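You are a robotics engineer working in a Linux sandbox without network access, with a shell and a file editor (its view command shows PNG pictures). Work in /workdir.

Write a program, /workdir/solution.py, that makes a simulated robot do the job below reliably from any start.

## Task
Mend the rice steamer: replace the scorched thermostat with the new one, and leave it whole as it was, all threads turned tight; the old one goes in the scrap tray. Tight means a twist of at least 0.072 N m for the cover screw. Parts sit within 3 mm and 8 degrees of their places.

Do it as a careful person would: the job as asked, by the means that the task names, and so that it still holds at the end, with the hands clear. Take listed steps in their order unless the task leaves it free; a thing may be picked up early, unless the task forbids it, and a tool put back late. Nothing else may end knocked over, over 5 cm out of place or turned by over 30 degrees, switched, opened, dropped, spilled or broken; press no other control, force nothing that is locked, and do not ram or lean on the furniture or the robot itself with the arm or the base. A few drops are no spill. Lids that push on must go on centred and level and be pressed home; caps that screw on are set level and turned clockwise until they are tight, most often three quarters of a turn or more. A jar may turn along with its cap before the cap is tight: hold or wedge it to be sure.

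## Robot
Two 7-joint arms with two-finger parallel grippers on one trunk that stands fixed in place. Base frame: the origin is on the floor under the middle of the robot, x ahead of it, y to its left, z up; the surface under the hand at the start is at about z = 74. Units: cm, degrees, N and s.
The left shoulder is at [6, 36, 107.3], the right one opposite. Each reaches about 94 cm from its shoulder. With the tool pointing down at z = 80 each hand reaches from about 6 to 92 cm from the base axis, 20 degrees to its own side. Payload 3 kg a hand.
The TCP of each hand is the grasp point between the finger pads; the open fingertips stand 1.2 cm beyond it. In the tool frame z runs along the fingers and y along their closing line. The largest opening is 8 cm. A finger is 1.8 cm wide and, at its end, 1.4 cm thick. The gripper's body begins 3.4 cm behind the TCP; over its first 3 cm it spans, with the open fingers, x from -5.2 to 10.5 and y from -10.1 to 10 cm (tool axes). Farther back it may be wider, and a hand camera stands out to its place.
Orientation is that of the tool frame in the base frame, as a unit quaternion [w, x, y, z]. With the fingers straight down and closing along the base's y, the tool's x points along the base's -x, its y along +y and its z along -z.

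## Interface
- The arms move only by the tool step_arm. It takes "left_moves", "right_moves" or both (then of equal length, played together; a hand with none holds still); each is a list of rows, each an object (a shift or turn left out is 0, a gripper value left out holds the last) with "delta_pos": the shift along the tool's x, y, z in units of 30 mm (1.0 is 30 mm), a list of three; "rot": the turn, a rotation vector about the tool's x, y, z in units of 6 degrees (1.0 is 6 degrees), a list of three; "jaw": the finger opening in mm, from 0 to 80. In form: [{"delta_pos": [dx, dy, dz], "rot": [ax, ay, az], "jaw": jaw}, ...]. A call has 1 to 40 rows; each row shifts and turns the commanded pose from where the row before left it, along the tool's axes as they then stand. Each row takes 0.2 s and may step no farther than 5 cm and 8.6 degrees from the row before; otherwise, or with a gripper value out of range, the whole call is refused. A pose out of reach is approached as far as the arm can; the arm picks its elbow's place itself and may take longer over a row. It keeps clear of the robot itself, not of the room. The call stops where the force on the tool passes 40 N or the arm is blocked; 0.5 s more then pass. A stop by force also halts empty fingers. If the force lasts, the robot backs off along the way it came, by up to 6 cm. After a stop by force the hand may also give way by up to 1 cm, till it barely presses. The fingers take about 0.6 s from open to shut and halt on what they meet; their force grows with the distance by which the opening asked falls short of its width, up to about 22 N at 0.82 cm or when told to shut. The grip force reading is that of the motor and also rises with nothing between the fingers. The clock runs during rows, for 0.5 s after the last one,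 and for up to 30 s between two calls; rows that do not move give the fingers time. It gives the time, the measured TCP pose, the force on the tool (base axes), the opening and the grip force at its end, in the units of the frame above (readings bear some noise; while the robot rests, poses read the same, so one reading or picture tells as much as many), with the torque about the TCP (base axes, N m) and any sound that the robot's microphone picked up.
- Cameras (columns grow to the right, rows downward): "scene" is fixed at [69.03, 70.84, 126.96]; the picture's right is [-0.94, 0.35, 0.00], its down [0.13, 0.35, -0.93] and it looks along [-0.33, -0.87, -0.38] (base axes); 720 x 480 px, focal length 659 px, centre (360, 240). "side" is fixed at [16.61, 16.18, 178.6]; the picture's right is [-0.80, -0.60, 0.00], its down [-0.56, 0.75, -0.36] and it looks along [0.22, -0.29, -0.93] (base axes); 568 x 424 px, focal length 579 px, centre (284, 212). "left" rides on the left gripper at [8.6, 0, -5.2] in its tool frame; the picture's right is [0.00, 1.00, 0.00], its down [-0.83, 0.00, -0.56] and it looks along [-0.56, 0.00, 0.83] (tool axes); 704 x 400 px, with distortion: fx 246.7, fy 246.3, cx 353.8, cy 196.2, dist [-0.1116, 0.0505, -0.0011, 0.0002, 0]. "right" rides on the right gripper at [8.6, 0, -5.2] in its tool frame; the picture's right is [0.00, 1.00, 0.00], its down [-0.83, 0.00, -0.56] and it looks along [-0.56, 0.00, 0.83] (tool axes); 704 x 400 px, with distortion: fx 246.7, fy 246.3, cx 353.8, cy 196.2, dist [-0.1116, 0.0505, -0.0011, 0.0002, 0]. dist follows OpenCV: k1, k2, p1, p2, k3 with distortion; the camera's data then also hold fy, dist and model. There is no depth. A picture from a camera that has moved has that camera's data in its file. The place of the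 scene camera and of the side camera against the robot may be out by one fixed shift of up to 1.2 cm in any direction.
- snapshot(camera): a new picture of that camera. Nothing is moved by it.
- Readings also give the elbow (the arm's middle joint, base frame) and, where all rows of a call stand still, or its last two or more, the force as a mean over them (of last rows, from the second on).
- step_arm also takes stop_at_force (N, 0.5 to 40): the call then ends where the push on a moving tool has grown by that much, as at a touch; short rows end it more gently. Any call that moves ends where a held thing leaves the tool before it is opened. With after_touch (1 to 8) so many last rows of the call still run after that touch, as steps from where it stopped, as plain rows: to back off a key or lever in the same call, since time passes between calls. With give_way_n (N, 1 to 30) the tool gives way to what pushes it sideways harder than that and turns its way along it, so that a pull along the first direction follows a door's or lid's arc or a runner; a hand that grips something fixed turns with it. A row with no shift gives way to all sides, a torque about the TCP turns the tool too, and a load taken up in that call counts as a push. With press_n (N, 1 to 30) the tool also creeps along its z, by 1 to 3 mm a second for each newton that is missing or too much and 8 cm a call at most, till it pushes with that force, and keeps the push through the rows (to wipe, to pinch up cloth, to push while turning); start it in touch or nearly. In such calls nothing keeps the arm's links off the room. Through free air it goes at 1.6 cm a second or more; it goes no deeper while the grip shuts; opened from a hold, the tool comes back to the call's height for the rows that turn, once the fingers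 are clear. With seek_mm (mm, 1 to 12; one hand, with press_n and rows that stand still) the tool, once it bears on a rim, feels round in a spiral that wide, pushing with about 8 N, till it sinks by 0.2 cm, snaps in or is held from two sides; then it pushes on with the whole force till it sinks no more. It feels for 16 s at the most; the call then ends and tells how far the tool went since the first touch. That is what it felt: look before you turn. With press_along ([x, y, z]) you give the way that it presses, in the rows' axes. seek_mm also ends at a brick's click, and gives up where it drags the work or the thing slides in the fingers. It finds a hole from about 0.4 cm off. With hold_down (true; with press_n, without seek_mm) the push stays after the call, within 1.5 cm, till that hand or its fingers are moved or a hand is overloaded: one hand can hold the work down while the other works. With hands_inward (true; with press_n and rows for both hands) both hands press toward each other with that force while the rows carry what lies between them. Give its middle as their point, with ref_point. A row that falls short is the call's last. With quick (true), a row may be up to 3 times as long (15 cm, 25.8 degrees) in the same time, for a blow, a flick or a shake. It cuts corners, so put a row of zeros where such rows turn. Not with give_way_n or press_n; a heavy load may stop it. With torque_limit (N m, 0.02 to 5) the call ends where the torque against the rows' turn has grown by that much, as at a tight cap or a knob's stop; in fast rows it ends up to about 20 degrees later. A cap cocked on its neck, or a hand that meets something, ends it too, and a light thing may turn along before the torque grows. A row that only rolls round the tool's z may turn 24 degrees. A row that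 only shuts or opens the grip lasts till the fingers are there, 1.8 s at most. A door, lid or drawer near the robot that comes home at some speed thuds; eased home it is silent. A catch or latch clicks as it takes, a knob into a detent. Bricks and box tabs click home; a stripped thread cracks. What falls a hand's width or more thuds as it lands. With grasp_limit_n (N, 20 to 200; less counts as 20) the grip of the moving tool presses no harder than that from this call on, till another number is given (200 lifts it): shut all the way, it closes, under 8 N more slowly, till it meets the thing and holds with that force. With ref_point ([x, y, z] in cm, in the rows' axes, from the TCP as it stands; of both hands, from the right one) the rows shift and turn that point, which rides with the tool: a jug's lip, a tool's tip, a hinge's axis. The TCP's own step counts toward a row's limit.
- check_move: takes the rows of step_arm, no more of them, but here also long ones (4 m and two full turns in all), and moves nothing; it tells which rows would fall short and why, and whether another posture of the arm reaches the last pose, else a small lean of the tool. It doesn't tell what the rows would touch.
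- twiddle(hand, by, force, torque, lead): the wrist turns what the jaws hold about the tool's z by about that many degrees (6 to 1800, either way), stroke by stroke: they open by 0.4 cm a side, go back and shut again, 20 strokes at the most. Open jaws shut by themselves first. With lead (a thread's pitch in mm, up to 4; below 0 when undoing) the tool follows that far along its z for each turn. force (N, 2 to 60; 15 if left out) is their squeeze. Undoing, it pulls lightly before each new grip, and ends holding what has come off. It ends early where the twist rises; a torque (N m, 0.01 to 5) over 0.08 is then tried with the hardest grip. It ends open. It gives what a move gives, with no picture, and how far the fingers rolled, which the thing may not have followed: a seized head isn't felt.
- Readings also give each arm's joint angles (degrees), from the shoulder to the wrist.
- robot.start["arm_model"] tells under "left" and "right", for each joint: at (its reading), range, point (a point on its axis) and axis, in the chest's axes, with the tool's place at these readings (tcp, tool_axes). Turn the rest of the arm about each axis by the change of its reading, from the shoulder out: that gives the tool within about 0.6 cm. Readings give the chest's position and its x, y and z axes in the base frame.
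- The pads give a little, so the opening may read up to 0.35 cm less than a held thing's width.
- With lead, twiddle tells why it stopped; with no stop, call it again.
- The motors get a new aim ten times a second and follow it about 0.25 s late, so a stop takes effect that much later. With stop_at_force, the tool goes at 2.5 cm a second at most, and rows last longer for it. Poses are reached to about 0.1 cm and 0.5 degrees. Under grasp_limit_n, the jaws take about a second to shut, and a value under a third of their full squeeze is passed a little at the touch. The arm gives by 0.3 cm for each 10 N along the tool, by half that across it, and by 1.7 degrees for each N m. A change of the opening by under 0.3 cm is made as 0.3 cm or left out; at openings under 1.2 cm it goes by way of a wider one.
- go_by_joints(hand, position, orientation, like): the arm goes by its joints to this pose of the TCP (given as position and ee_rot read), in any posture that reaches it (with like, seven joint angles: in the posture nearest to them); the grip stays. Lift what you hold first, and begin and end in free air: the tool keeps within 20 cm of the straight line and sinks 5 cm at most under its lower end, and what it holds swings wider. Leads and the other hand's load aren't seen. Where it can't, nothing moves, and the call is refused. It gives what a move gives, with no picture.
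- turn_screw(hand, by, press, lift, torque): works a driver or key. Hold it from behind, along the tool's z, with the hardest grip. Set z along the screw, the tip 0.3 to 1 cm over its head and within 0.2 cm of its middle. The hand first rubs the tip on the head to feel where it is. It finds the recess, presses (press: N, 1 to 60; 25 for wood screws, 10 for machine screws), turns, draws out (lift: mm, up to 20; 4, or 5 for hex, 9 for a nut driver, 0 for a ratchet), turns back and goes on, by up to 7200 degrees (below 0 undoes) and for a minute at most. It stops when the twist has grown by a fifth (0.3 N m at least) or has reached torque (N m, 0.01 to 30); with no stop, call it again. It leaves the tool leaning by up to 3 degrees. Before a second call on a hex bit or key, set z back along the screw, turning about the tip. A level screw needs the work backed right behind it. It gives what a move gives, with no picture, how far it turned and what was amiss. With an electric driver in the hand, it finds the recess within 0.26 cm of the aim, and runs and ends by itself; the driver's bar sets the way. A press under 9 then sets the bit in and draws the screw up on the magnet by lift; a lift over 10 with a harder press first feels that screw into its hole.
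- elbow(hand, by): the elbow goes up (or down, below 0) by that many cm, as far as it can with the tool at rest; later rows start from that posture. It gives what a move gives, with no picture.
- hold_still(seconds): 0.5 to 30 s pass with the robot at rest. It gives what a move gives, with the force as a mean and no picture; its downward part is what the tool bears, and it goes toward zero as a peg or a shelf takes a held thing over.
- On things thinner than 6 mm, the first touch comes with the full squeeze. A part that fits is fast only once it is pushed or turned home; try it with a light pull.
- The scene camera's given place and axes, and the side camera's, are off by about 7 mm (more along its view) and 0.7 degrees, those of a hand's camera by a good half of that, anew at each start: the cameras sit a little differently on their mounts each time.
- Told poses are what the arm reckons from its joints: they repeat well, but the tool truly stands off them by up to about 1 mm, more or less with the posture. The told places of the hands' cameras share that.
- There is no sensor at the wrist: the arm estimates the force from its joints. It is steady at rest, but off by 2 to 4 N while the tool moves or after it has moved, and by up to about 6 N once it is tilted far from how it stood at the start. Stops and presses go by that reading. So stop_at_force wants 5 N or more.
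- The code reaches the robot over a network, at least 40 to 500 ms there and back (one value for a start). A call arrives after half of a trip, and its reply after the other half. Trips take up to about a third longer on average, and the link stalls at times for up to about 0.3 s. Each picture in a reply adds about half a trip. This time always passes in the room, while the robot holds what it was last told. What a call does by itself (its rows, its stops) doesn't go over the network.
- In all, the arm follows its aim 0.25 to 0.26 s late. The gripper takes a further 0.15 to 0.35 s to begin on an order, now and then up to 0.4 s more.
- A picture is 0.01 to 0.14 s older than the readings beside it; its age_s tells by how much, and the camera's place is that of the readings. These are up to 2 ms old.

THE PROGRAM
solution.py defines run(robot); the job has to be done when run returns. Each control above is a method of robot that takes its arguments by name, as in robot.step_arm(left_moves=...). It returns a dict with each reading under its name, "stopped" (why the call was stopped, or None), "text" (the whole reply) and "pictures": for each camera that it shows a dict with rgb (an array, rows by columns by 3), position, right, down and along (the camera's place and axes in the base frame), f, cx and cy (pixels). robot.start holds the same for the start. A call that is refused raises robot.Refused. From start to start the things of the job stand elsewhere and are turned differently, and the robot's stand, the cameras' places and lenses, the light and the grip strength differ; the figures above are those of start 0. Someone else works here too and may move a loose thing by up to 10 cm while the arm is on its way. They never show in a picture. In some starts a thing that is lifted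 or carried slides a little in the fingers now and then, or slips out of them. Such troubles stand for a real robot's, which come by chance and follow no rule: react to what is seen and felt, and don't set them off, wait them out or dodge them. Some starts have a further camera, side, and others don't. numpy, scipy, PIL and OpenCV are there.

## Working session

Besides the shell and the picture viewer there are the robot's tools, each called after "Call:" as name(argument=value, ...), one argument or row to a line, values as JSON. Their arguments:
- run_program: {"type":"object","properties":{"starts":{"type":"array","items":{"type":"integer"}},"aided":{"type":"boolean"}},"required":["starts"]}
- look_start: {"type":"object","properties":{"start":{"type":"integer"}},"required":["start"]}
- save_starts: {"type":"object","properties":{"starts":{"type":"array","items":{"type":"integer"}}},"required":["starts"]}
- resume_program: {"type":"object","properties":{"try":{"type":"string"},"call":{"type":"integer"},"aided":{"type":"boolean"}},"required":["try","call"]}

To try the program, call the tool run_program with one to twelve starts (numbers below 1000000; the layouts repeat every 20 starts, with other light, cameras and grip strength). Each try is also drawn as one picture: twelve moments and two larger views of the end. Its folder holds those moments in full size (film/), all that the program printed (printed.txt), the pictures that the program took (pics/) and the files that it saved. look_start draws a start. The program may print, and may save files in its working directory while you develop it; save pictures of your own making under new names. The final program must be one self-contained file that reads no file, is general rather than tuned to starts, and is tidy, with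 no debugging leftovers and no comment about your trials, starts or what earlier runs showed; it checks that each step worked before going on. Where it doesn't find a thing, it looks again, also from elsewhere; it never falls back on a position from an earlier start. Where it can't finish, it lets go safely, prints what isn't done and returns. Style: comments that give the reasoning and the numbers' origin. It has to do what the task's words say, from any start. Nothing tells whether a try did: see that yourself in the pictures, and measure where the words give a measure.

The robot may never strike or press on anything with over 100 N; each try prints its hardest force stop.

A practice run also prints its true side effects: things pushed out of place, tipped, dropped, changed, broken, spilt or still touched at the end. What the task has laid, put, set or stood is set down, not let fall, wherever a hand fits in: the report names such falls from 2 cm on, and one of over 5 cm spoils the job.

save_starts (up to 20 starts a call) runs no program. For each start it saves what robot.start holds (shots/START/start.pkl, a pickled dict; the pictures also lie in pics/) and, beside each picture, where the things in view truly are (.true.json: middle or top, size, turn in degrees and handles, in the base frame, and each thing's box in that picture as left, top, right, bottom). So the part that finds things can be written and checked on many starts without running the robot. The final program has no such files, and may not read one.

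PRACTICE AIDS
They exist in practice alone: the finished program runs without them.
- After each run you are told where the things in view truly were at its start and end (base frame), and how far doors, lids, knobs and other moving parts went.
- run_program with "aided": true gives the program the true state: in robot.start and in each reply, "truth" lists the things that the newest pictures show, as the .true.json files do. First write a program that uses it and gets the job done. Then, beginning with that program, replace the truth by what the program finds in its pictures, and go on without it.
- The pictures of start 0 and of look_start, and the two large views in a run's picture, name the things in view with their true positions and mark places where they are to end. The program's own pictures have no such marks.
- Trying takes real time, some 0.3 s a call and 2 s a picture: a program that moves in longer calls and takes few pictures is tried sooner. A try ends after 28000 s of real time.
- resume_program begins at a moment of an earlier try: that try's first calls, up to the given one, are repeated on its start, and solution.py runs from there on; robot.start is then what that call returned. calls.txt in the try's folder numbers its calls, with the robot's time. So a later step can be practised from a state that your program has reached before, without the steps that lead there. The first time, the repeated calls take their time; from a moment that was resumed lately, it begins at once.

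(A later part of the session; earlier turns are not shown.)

View /tmp/side0.png

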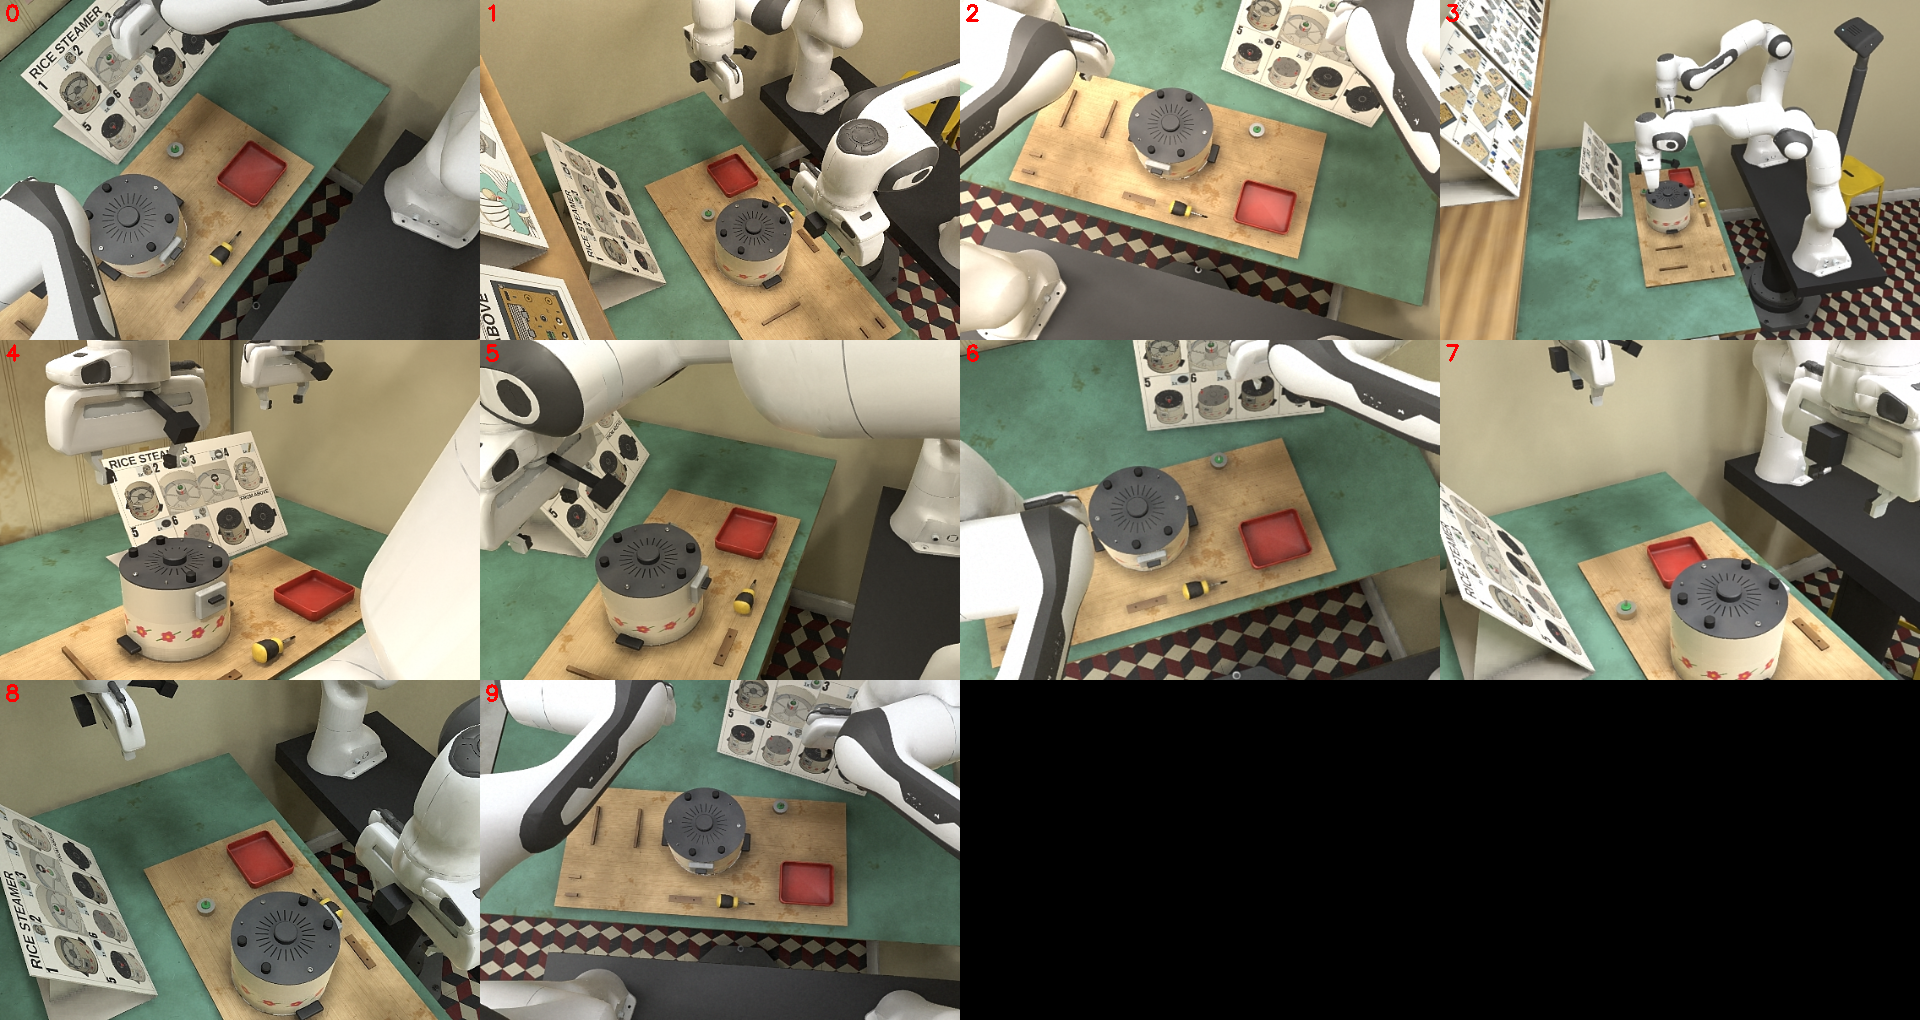

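View /tmp/scene0.png

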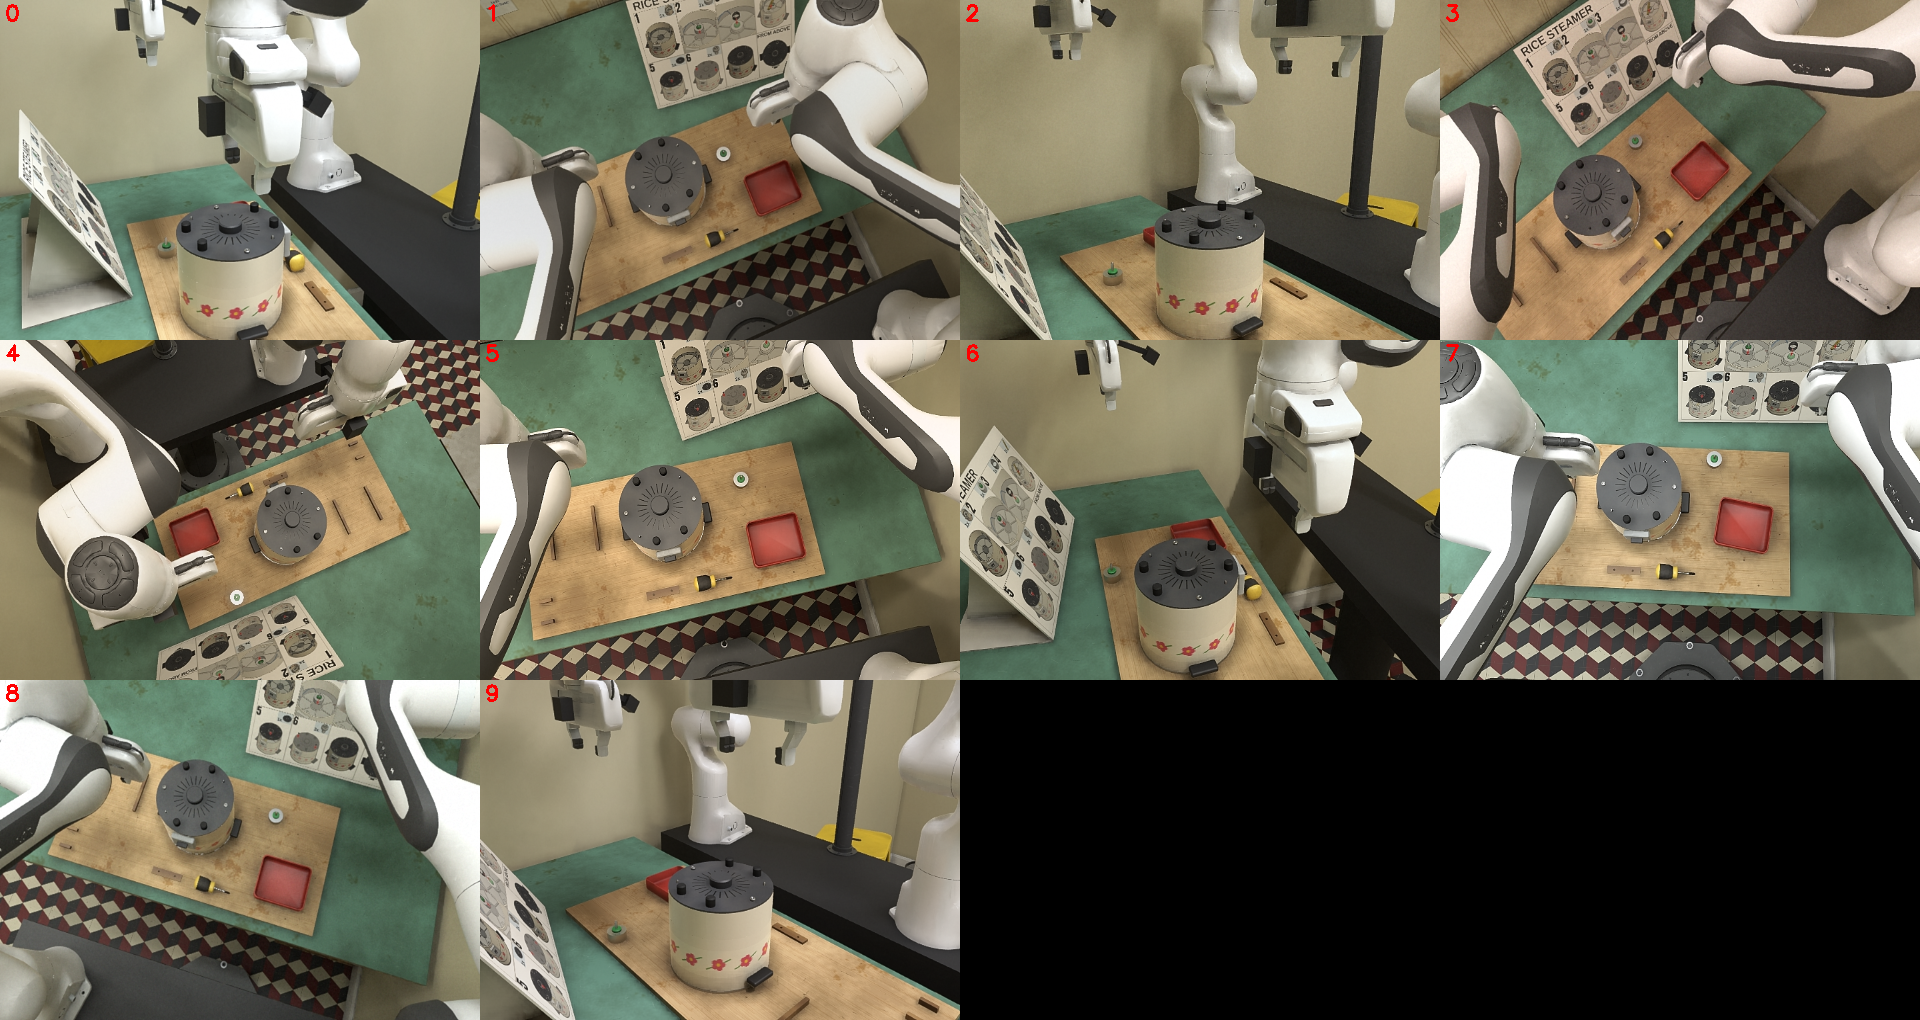

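```bash
cd /workdir; mkdir -p dev; cat > dev/lib0.py <<'E'
import numpy as np, cv2, pickle
from scipy.spatial.transform import Rotation as Rot
DOWN=np.array([[-1.,0,0],[0,1,0],[0,0,-1]])
def rz(a): return Rot.from_euler('z',a,degrees=True).as_matrix()
def ry(a): return Rot.from_euler('y',a,degrees=True).as_matrix()
def rx(a): return Rot.from_euler('x',a,degrees=True).as_matrix()
def qmat(q): return Rot.from_quat([q[1],q[2],q[3],q[0]]).as_matrix()
def matq(R):
    q=Rot.from_matrix(R).as_quat(); return [float(q[3]),float(q[0]),float(q[1]),float(q[2])]
class Bot:
    def __init__(s,robot):
        s.r=robot; s.last=robot.start; s.n=0
    def pose(s,h):
        return np.array(s.last[h+'_position'],float),qmat(s.last[h+'_ee_rot'])
    def rows(s,h,p,R,step=4.0,turn=8.0,start=None):
        p0,R0=start or s.pose(h)
        rv=Rot.from_matrix(R0.T@R).as_rotvec(degrees=True)
        n=max(1,int(np.ceil(max(np.linalg.norm(p-p0)/step,np.linalg.norm(rv)/turn))))
        out=[];Rc=R0
        for i in range(n):
            out.append({'delta_pos':(Rc.T@(p-p0)/n/3).tolist(),'rot':(rv/n/6).tolist()})
            Rc=Rc@Rot.from_rotvec(rv/n,degrees=True).as_matrix()
        return out
    def step(s,h,rows,**kw):
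        for i in range(0,len(rows),40):
            s.last=s.r.step_arm(**{h+'_moves':rows[i:i+40]},**kw)
            if s.last['stopped']: print('STOP',s.last['stopped']); break
        return s.last
    def go(s,h,p,R=None,jaw=None,step=4.0,turn=8.0,**kw):
        p=np.array(p,float)
        if R is None: R=s.pose(h)[1]
        rows=s.rows(h,p,R,step,turn)
        if jaw is not None: rows[0]['jaw']=jaw
        r=s.step(h,rows,**kw)
        p1,R1=s.pose(h)
        print(h,'go',p.round(2),'err',(p1-p).round(2),round(np.degrees(Rot.from_matrix(R1.T@R).magnitude()),2),'F',r[h+'_wrist_force'],'J',r[h+'_joint angles'],'t',r['time_s'])
        return r
    def snap(s,cam,name=None):
        r=s.r.snapshot(camera=cam)
        pic=r['pictures'][cam]
        if name: pickle.dump({'pic':pic,'state':{k:v for k,v in s.last.items() if k!='pictures'},'truth':r.get('truth')},open(name+'.pkl','wb'))
        return pic
def cam_pose(pos,R):
    return np.array(pos,float)-R@np.array([8.6,0,-5.2])
E
cat dev/lib0.py > solution.py; cat >> solution.py <<'E'
def run(robot):
    b=Bot(robot)
    print(robot.start.get('truth'))
    r=b.go('right',[55.4,-17.45,116],DOWN)
    print(r['text']); print(r.keys(), list(r['pictures']))
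    R=ry(-15)@DOWN
    for y in (-10,-21,-32):
        b.go('right',cam_pose([56,y,108],R),R); b.snap('right')
    R=ry(10)@DOWN
    for y in (-32,-21,-10):
        b.go('right',cam_pose([56,y,97],R),R); b.snap('right')
    b.go('right',[50,-17,112],DOWN)
    R=ry(34)@DOWN
    b.go('right',cam_pose([44,-14,112],R),R); b.snap('right')
    b.go('right',[56,-11.5,90],DOWN); b.snap('right')
    b.go('right',[56,-11.5,83],DOWN); b.snap('right')
    b.go('right',[56,-11.5,100],DOWN)
    b.go('right',[45,-25,110],DOWN)
    R=ry(34)@DOWN
    b.go('left',cam_pose([47,22,115],R),R); b.snap('left')
    b.go('left',cam_pose([47.8,8.5,105],R),R); b.snap('left')
    b.go('left',[47.8,16.1,95],DOWN); b.snap('left')
    b.go('left',[33,5,100],DOWN); b.snap('left')
    R=ry(20)@DOWN
    b.go('left',cam_pose([27,5,100],R),R); b.snap('left')
    b.go('left',[35,33,100],DOWN)
    b.go('left',cam_pose([35,33,95],R),R); b.snap('left')
E
```

```text
(no output)
```

Call:
run_program(
  starts=[0],
  aided=true,
)

```text
start 0: the program ran to its end; ended at 39 s after 35 calls; force stops 0; side effects: none; picture: runs/002_start0/film.png
truly, at the start (base frame, cm): new thermostat middle [55.3, -11.5, 77.1], turned 156.0 degrees; rice steamer bottom cover middle [47.8, 8.5, 90.7], turned -90.0 degrees; cover screw middle [47.8, 16.1, 89.9], turned -90.0 degrees; cover screw middle [47.8, 0.9, 89.9], turned -90.0 degrees; scrap top [37.8, -17.0, 75.6], turned -90.0 degrees; upturned rice steamer middle [46.7, 8.5, 82.9], turned -90.0 degrees; rice steamer job board middle [44.8, 8.5, 75.1], turned -90.0 degrees; rice steamer leaflet middle [75.2, -21.4, 87.3], turned -86.0 degrees; scrap tray middle [37.8, -17.0, 76.6], turned -90.0 degrees; stubby screwdriver middle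 [31.8, 0.0, 76.8], turned -90.0 degrees
truly, at the end (base frame, cm): new thermostat middle [55.3, -11.5, 77.1], turned 156.0 degrees; rice steamer bottom cover middle [47.8, 8.5, 90.7], turned -90.0 degrees; cover screw middle [47.8, 16.1, 89.9], turned -90.0 degrees; cover screw middle [47.8, 0.9, 89.9], turned -90.0 degrees; scrap top [37.8, -17.0, 75.6], turned -90.0 degrees; upturned rice steamer middle [46.7, 8.5, 82.9], turned -90.0 degrees; rice steamer job board middle [44.8, 8.5, 75.1], turned -90.0 degrees; stubby screwdriver middle [31.8, 0.0, 76.8], turned -90.0 degrees; scrap tray middle [37.8, -17.0, 76.6], turned -90.0 degrees; rice steamer leaflet middle [75.2, -21.4, 87.3], turned -86.0 degrees
the tool's z of", 'chest position', 'chest axes', 'truth', 'pictures']) []
right go [ 65.65 -10.   105.2 ] err [-0.08  0.   -0.01] 0.18 F [0.3, 0.0, 0.6] J [17.7, 12.1, 7.4, 109.7, -11.1, 45.2, 31.6] t 3.4
right go [ 65.65 -21.   105.2 ] err [ 0.04 -0.08  0.03] 0.17 F [0.6, 1.3, 0.7] J [10.7, 5.9, 4.1, 118.4, -6.2, 41.3, 18.7] t 5.1
right go [ 65.65 -32.   105.2 ] err [-0.04  0.03 -0.01] 0.26 F [0.6, 2.2, 0.7] J [4.4, 2.9, -0.4, 122.6, -1.6, 39.6, 5.3] t 6.7
right go [ 63.57 -32.    90.39] err [ 0.    0.   -0.01] 0.29 F [1.4, 1.3, 0.4] J [3.8, 22.1, 0.0, 112.7, 0.7, 55.0, 3.5] t 8.5
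right go [ 63.57 -21.    90.39] err [-0.1  -0.03 -0.01] 0.4 F [0.9, -1.2, 0.0] J [10.6, 24.7, 3.6, 108.6, 1.1, 56.7, 13.2] t 10.2
right go [ 63.57 -10.    90.39] err [ 0.02 -0.05 -0.03] 0.29 F [1.7, -0.4, -1.1] J [17.8, 30.3, 6.3, 99.8, 0.7, 59.1, 23.1] t 11.8
right go [ 50. -17. 112.] err [0.1  0.14 0.01] 0.26 F [0.0, 0.3, 0.0] J [16.4, -13.5, 6.5, 126.2, 1.8, 67.3, 22.0] t 15.0
right go [ 48.22 -14.   102.88] err [-0.03 -0.11 -0.03] 0.29 F [0.5, 1.2, -0.4] J [16.3, 9.3, 6.0, 111.4, 11.5, 90.9, 19.4] t 17.5
right go [ 56.  -11.5  90. ] err [-0.1  -0.02  0.03] 0.69 F [0.1, 1.6, 2.0] J [21.1, 15.7, 5.1, 125.4, -2.6, 39.5, 28.2] t 19.5
right go [ 56.  -11.5  83. ] err [ 0.1  -0.05 -0.02] 0.58 F [0.8, 1.2, 1.5] J [21.3, 24.3, 4.4, 125.8, -3.9, 29.6, 28.4] t 20.9
right go [ 56.  -11.5 100. ] err [-0.06 -0.02 -0.01] 0.26 F [0.8, 1.9, -1.1] J [20.4, 6.0, 5.9, 122.2, -0.9, 51.8, 26.9] t 23.0
right go [ 45. -25. 110.] err [ 0.05  0.02 -0.02] 0.2 F [0.8, 1.8, -0.1] J [15.6, -26.2, 0.1, 140.9, 0.2, 65.3, 15.8] t 24.9
left go [ 51.22  22.   105.88] err [-0.03 -0.03  0.08] 0.4 F [-0.8, 0.3, 1.0] J [8.8, 8.7, 5.3, 107.3, 6.9, 97.0, 13.0] t 26.6
left go [52.02  8.5  95.88] err [ 0.02 -0.02  0.04] 0.26 F [-0.7, 1.4, 0.7] J [16.4, 23.9, 10.5, 101.6, 10.7, 85.7, 23.2] t 28.6
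left go [47.8 16.1 95. ] err [-0.06  0.01  0.02] 0.5 F [0.4, -0.4, -1.2] J [16.4, -3.7, 9.0, 142.8, 1.3, 41.1, 24.8] t 30.7
left go [ 33.   5. 100.] err [-0.06  0.01 -0.12] 0.23 F [0.1, 0.2, -0.6] J [27.8, -19.4, 21.4, 149.6, 9.1, 48.8, 42.1] t 32.8
left go [33.3   5.   92.17] err [ 0.05 -0.04  0.03] 0.36 F [-1.4, 0.5, 0.8] J [26.8, -1.0, 17.0, 142.2, 17.0, 55.0, 31.8] t 34.4
left go [ 35.  33. 100.] err [-0.19  0.07 -0.09] 0.36 F [0.1, -0.9, -1.1] J [7.2, -44.2, -1.7, 168.9, -1.1, 55.2, 6.7] t 37.0
left go [41.3  33.   87.17] err [ 0.02 -0.01 -0.01] 0.17 F [-1.1, 0.6, 0.8] J [8.0, -0.2, -3.7, 150.6, 1.8, 49.6, 3.0] t 38.5
```

```bash
cd /workdir; ls runs/002_start0 runs/002_start0/pics; head -c 5000 runs/002_start0/printed.txt; cat runs/002_start0/calls.txt | head
```

```text
runs/002_start0:
calls.txt
film
film.png
pics
printed.txt
solution.py

runs/002_start0/pics:
000_left.json
000_left.png
000_right.json
000_right.png
000_scene.json
000_scene.png
000_side.json
000_side.png
003_right.json
003_right.png
006_right.json
006_right.png
008_right.json
008_right.png
010_right.json
010_right.png
013_right.json
013_right.png
015_right.json
015_right.png
019_right.json
019_right.png
021_right.json
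021_right.png
023_right.json
023_right.png
028_left.json
028_left.png
031_left.json
031_left.png
033_left.json
033_left.png
035_left.json
035_left.png
038_left.json
038_left.png
041_left.json
041_left.png
[{'name': 'new thermostat', 'centre': [55.3, -11.5, 77.1], 'size': [3.8, 3.8, 3.9], 'yaw': 156.0, 'tilt': 0, 'foot_top_z': [75.2, 79.1]}, {'name': 'rice steamer bottom cover', 'centre': [47.8, 8.5, 90.7], 'size': [18.4, 18.4, 1.8], 'yaw': -90.0, 'tilt': 0, 'foot_top_z': [89.8, 91.6]}, {'name': 'cover screw', 'centre': [47.8, 16.1, 89.9], 'size': [0.9, 0.9, 1.2], 'yaw': -90.0, 'tilt': 0, 'foot_top_z': [89.3, 90.5]}, {'name': 'cover screw', 'centre': [47.8, 0.9, 89.9], 'size': [0.9, 0.9, 1.2], 'yaw': -90.0, 'tilt': 0, 'foot_top_z': [89.3, 90.5]}, {'name': 'scrap', 'top': [37.8, -17.0, 75.6], 'size': [12.4, 10.4], 'yaw': -90.0}, {'name': 'upturned rice steamer', 'centre': [46.7, 8.5, 82.9], 'size': [22.4, 20.7, 15.4], 'yaw': -90.0, 'tilt': 0, 'foot_top_z': [75.2, 90.6]}, {'name': 'rice steamer job board', 'centre': [44.8, 8.5, 75.1], 'size': [72.0, 34.0, 2.2], 'yaw': -90.0, 'tilt': 0, 'foot_top_z': [74.0, 76.2]}, {'name': 'rice steamer leaflet', 'centre': [75.2, -21.4, 87.3], 'size': [42.0, 19.3, 26.5], 'yaw': -86.0, 'tilt': 0, 'foot_top_z': [74.0, 100.5]}, {'name': 'scrap tray', 'centre': [37.8, -17.0, 76.6], 'size': [13.0, 11.0, 2.8], 'yaw': -90.0, 'tilt': 0, 'foot_top_z': [75.2, 78.0]}, {'name': 'stubby screwdriver', 'centre': [31.8, 0.0, 76.8], 'size': [9.5, 3.6, 3.3], 'yaw': -90.0, 'tilt': 0, 'foot_top_z': [75.2, 78.5], 'handles': [[31.8, 2.6, 76.8]]}]
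right go [ 55.4  -17.45 116.  ] err [ 0.03 -0.02  0.  ] 0.0 F [0.5, -0.5, 1.0] J [14.7, -6.2, 5.5, 112.5, 0.6, 73.7, 20.1] t 1.4
time_s: 1.4
left_position: [51.49, 24.53, 107.39]
left_ee_rot: [0.0, 0.0, 1.0, 0.0]
left_wrist_force: [0.1, 0.3, 0.7]
left_torque: [-0.06, 0.06, -0.02]
left_opening: 8.0
left_grasp_force: 0.0
left_joint angles: [8.5, -13.5, 5.4, 133.1, 1.5, 60.3, 13.0]
left_elbow: [6.49, 35.12, 139.89]
right_position: [55.43, -17.47, 116.0]
right_ee_rot: [0.0, 0.0, 1.0, 0.0]
right_wrist_force: [0.5, -0.5, 1.0]
right_torque: [0.09, 0.16, -0.16]
right_opening: 8.0
right_grasp_force: 0.1
right_joint angles: [14.7, -6.2, 5.5, 112.5, 0.6, 73.7, 20.1]
right_elbow: [10.41, -34.01, 139.59]
right joints allow a turn about the tool's z of: [100.0, -230.0]
chest position: [0.0, -0.01, 107.29]
chest axes: [[1.0, 0.0, 0.0], [0.0, 1.0, 0.0], [0.0, 0.0, 1.0]]
dict_keys(['stopped', 'text', 'time_s', 'left_position', 'left_ee_rot', 'left_wrist_force', 'left_torque', 'left_opening', 'left_grasp_force', 'left_joint angles', 'left_elbow', 'right_position', 'right_ee_rot', 'right_wrist_force', 'right_torque', 'right_opening', 'right_grasp_force', 'right_joint angles', 'right_elbow', "right joints allow a turn about the tool's z of", 'chest position', 'chest axes', 'truth', 'pictures']) []
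right go [ 65.65 -10.   105.2 ] err [-0.08  0.   -0.01] 0.18 F [0.3, 0.0, 0.6] J [17.7, 12.1, 7.4, 109.7, -11.1, 45.2, 31.6] t 3.4
right go [ 65.65 -21.   105.2 ] err [ 0.04 -0.08  0.03] 0.17 F [0.6, 1.3, 0.7] J [10.7, 5.9, 4.1, 118.4, -6.2, 41.3, 18.7] t 5.1
right go [ 65.65 -32.   105.2 ] err [-0.04  0.03 -0.01] 0.26 F [0.6, 2.2, 0.7] J [4.4, 2.9, -0.4, 122.6, -1.6, 39.6, 5.3] t 6.7
right go [ 63.57 -32.    90.39] err [ 0.    0.   -0.01] 0.29 F [1.4, 1.3, 0.4] J [3.8, 22.1, 0.0, 112.7, 0.7, 55.0, 3.5] t 8.5
right go [ 63.57 -21.    90.39] err [-0.1  -0.03 -0.01] 0.4 F [0.9, -1.2, 0.0] J [10.6, 24.7, 3.6, 108.6, 1.1, 56.7, 13.2] t 10.2
right go [ 63.57 -10.    90.39] err [ 0.02 -0.05 -0.03] 0.29 F [1.7, -0.4, -1.1] J [17.8, 30.3, 6.3, 99.8, 0.7, 59.1, 23.1] t 11.8
right go [ 50. -17. 112.] err [0.1  0.14 0.01] 0.26 F [0.0, 0.3, 0.0] J [16.4, -13.5, 6.5, 126.2, 1.8, 67.3, 22.0] t 15.0
right go [ 48.22 -14.   102.88] err [-0.03 -0.11 -0.03] 0.29 F [0.5, 1.2, -0.4] J [16.3, 9.3, 6.0, 111.4, 11.5, 90.9, 19.4] t 17.5
right go [ 56.  -11.5  90. ] err [-0.1  -0.02  0.03] 0.69 F [0.1, 1.6, 2.0] J [21.1, 15.7, 5.1, 125.4, -2.6, 39.5, 28.2] t 19.5
right go [ 56.  -11.5  83. ] err [ 0.1  -0.05 -0.02] 0.58 F [0.8, 1.2, 1.5] J [21.3, 24.3, 4.4, 125.8, -3.9, 29.6, 28.4] t 20.9
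right go [ 56.  -11.5 100. ] err [-0.06 -0.02 -0.01] 0.26 F [0.8, 1.9, -1.1] J [20.4, 6.0, 5.9, 122.2, -0.9, 51.8, 26.9] t 23.0
right go [ 45. -25. 110.] err [ 0.05  0.02 -0.02] 0.2 F [0.8, 1.8, -0.1] J [15.6, -26.2, 0.1, 140.9, 0.2, 65.3, 15.8] t 24.9
left go [ 51.22  22.   105.88] err [-0.03 -0.03  0.08] 0.4 F [-0.8, 0.3, 1.0] J [8.8, 8.7, 5.3, 107.3, 6.9, 97.0, 13.0] t 26.6
left go [52.02  8.5  95.88] err [ 0.02 -0.02  0.04] 0.26 F [-0.7, 1.4, 0.7] J [16.4, 23.9, 10.5, 101.6, 10.7, 85.7, 23.2] t 28.6
left go [47.8 16.1 95. ] err [-0.06  0.01  0.02] 0.5 F [0.4, -0.4, -1.2] J [16.4, -3.7, 9.0, 142.8, 1.3, 41.1, 24.8] t 30.7
left go [ 33.   5. 100.] err [-0.06  0.01 -0.12] 0.23 F [0.1, 0.2, -0.6] J [27.8, -19.4, 21.4, 149.6, 9.1, 48.8, 42.1] t 32.8
left go [33.3   5.   92.17] err [ 0.05 -0.04  0.03] 0.36 F [-1.4, 0.5, 0.8] J [26.8, -1.0, 17.0, 142.2, 17.0, 55.0, 31.8] t 34.4
left go [ 35.  33. 100.] err [-0.19  0.07 -0.09] 0.36 F [0.1, -0.9, -1.1] J [7.2, -44.2, -1.7, 168.9, -1.1, 55.2, 6.7] t 37.0
left go [41.3  33.   87.11 1.4 s step_arm
2 3.4 s step_arm
3 3.6 s snapshot
4 5.1 s step_arm
5 5.3 s snapshot
6 6.7 s step_arm
7 6.9 s snapshot
8 8.5 s step_arm
9 8.7 s snapshot
10 10.2 s step_arm
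```

```bash
cd /workdir; cat > dev/mont.py <<'E'
import sys,cv2,numpy as np,os
# usage: mont.py out cols scale rot files...
out,cols,sc,rot=sys.argv[1],int(sys.argv[2]),float(sys.argv[3]),int(sys.argv[4])
ims=[]
for f in sys.argv[5:]:
    im=cv2.imread(f)
    if rot: im=im[::-1,::-1].copy()
    im=cv2.resize(im,None,fx=sc,fy=sc,interpolation=cv2.INTER_CUBIC if sc>1 else cv2.INTER_AREA)
    cv2.putText(im,os.path.basename(f),(5,18),0,0.6,(0,0,255),2)
    ims.append(im)
H=max(i.shape[0] for i in ims);W=max(i.shape[1] for i in ims)
ims=[cv2.copyMakeBorder(i,0,H-i.shape[0],0,W-i.shape[1],0) for i in ims]
while len(ims)%cols: ims.append(np.zeros_like(ims[0]))
cv2.imwrite(out,np.vstack([np.hstack(ims[i:i+cols]) for i in range(0,len(ims),cols)]))
E
cd runs/002_start0/pics; python3 /workdir/dev/mont.py /tmp/a.png 2 1.4 1 003_right.png 006_right.png 008_right.png 010_right.png 013_right.png 015_right.png;  python3 /workdir/dev/mont.py /tmp/b.png 2 1.4 1 019_right.png 021_right.png 023_right.png 028_left.png 031_left.png 033_left.png;  python3 /workdir/dev/mont.py /tmp/c.png 2 1.4 1 035_left.png 038_left.png 041_left.png
```

```text
(no output)
```

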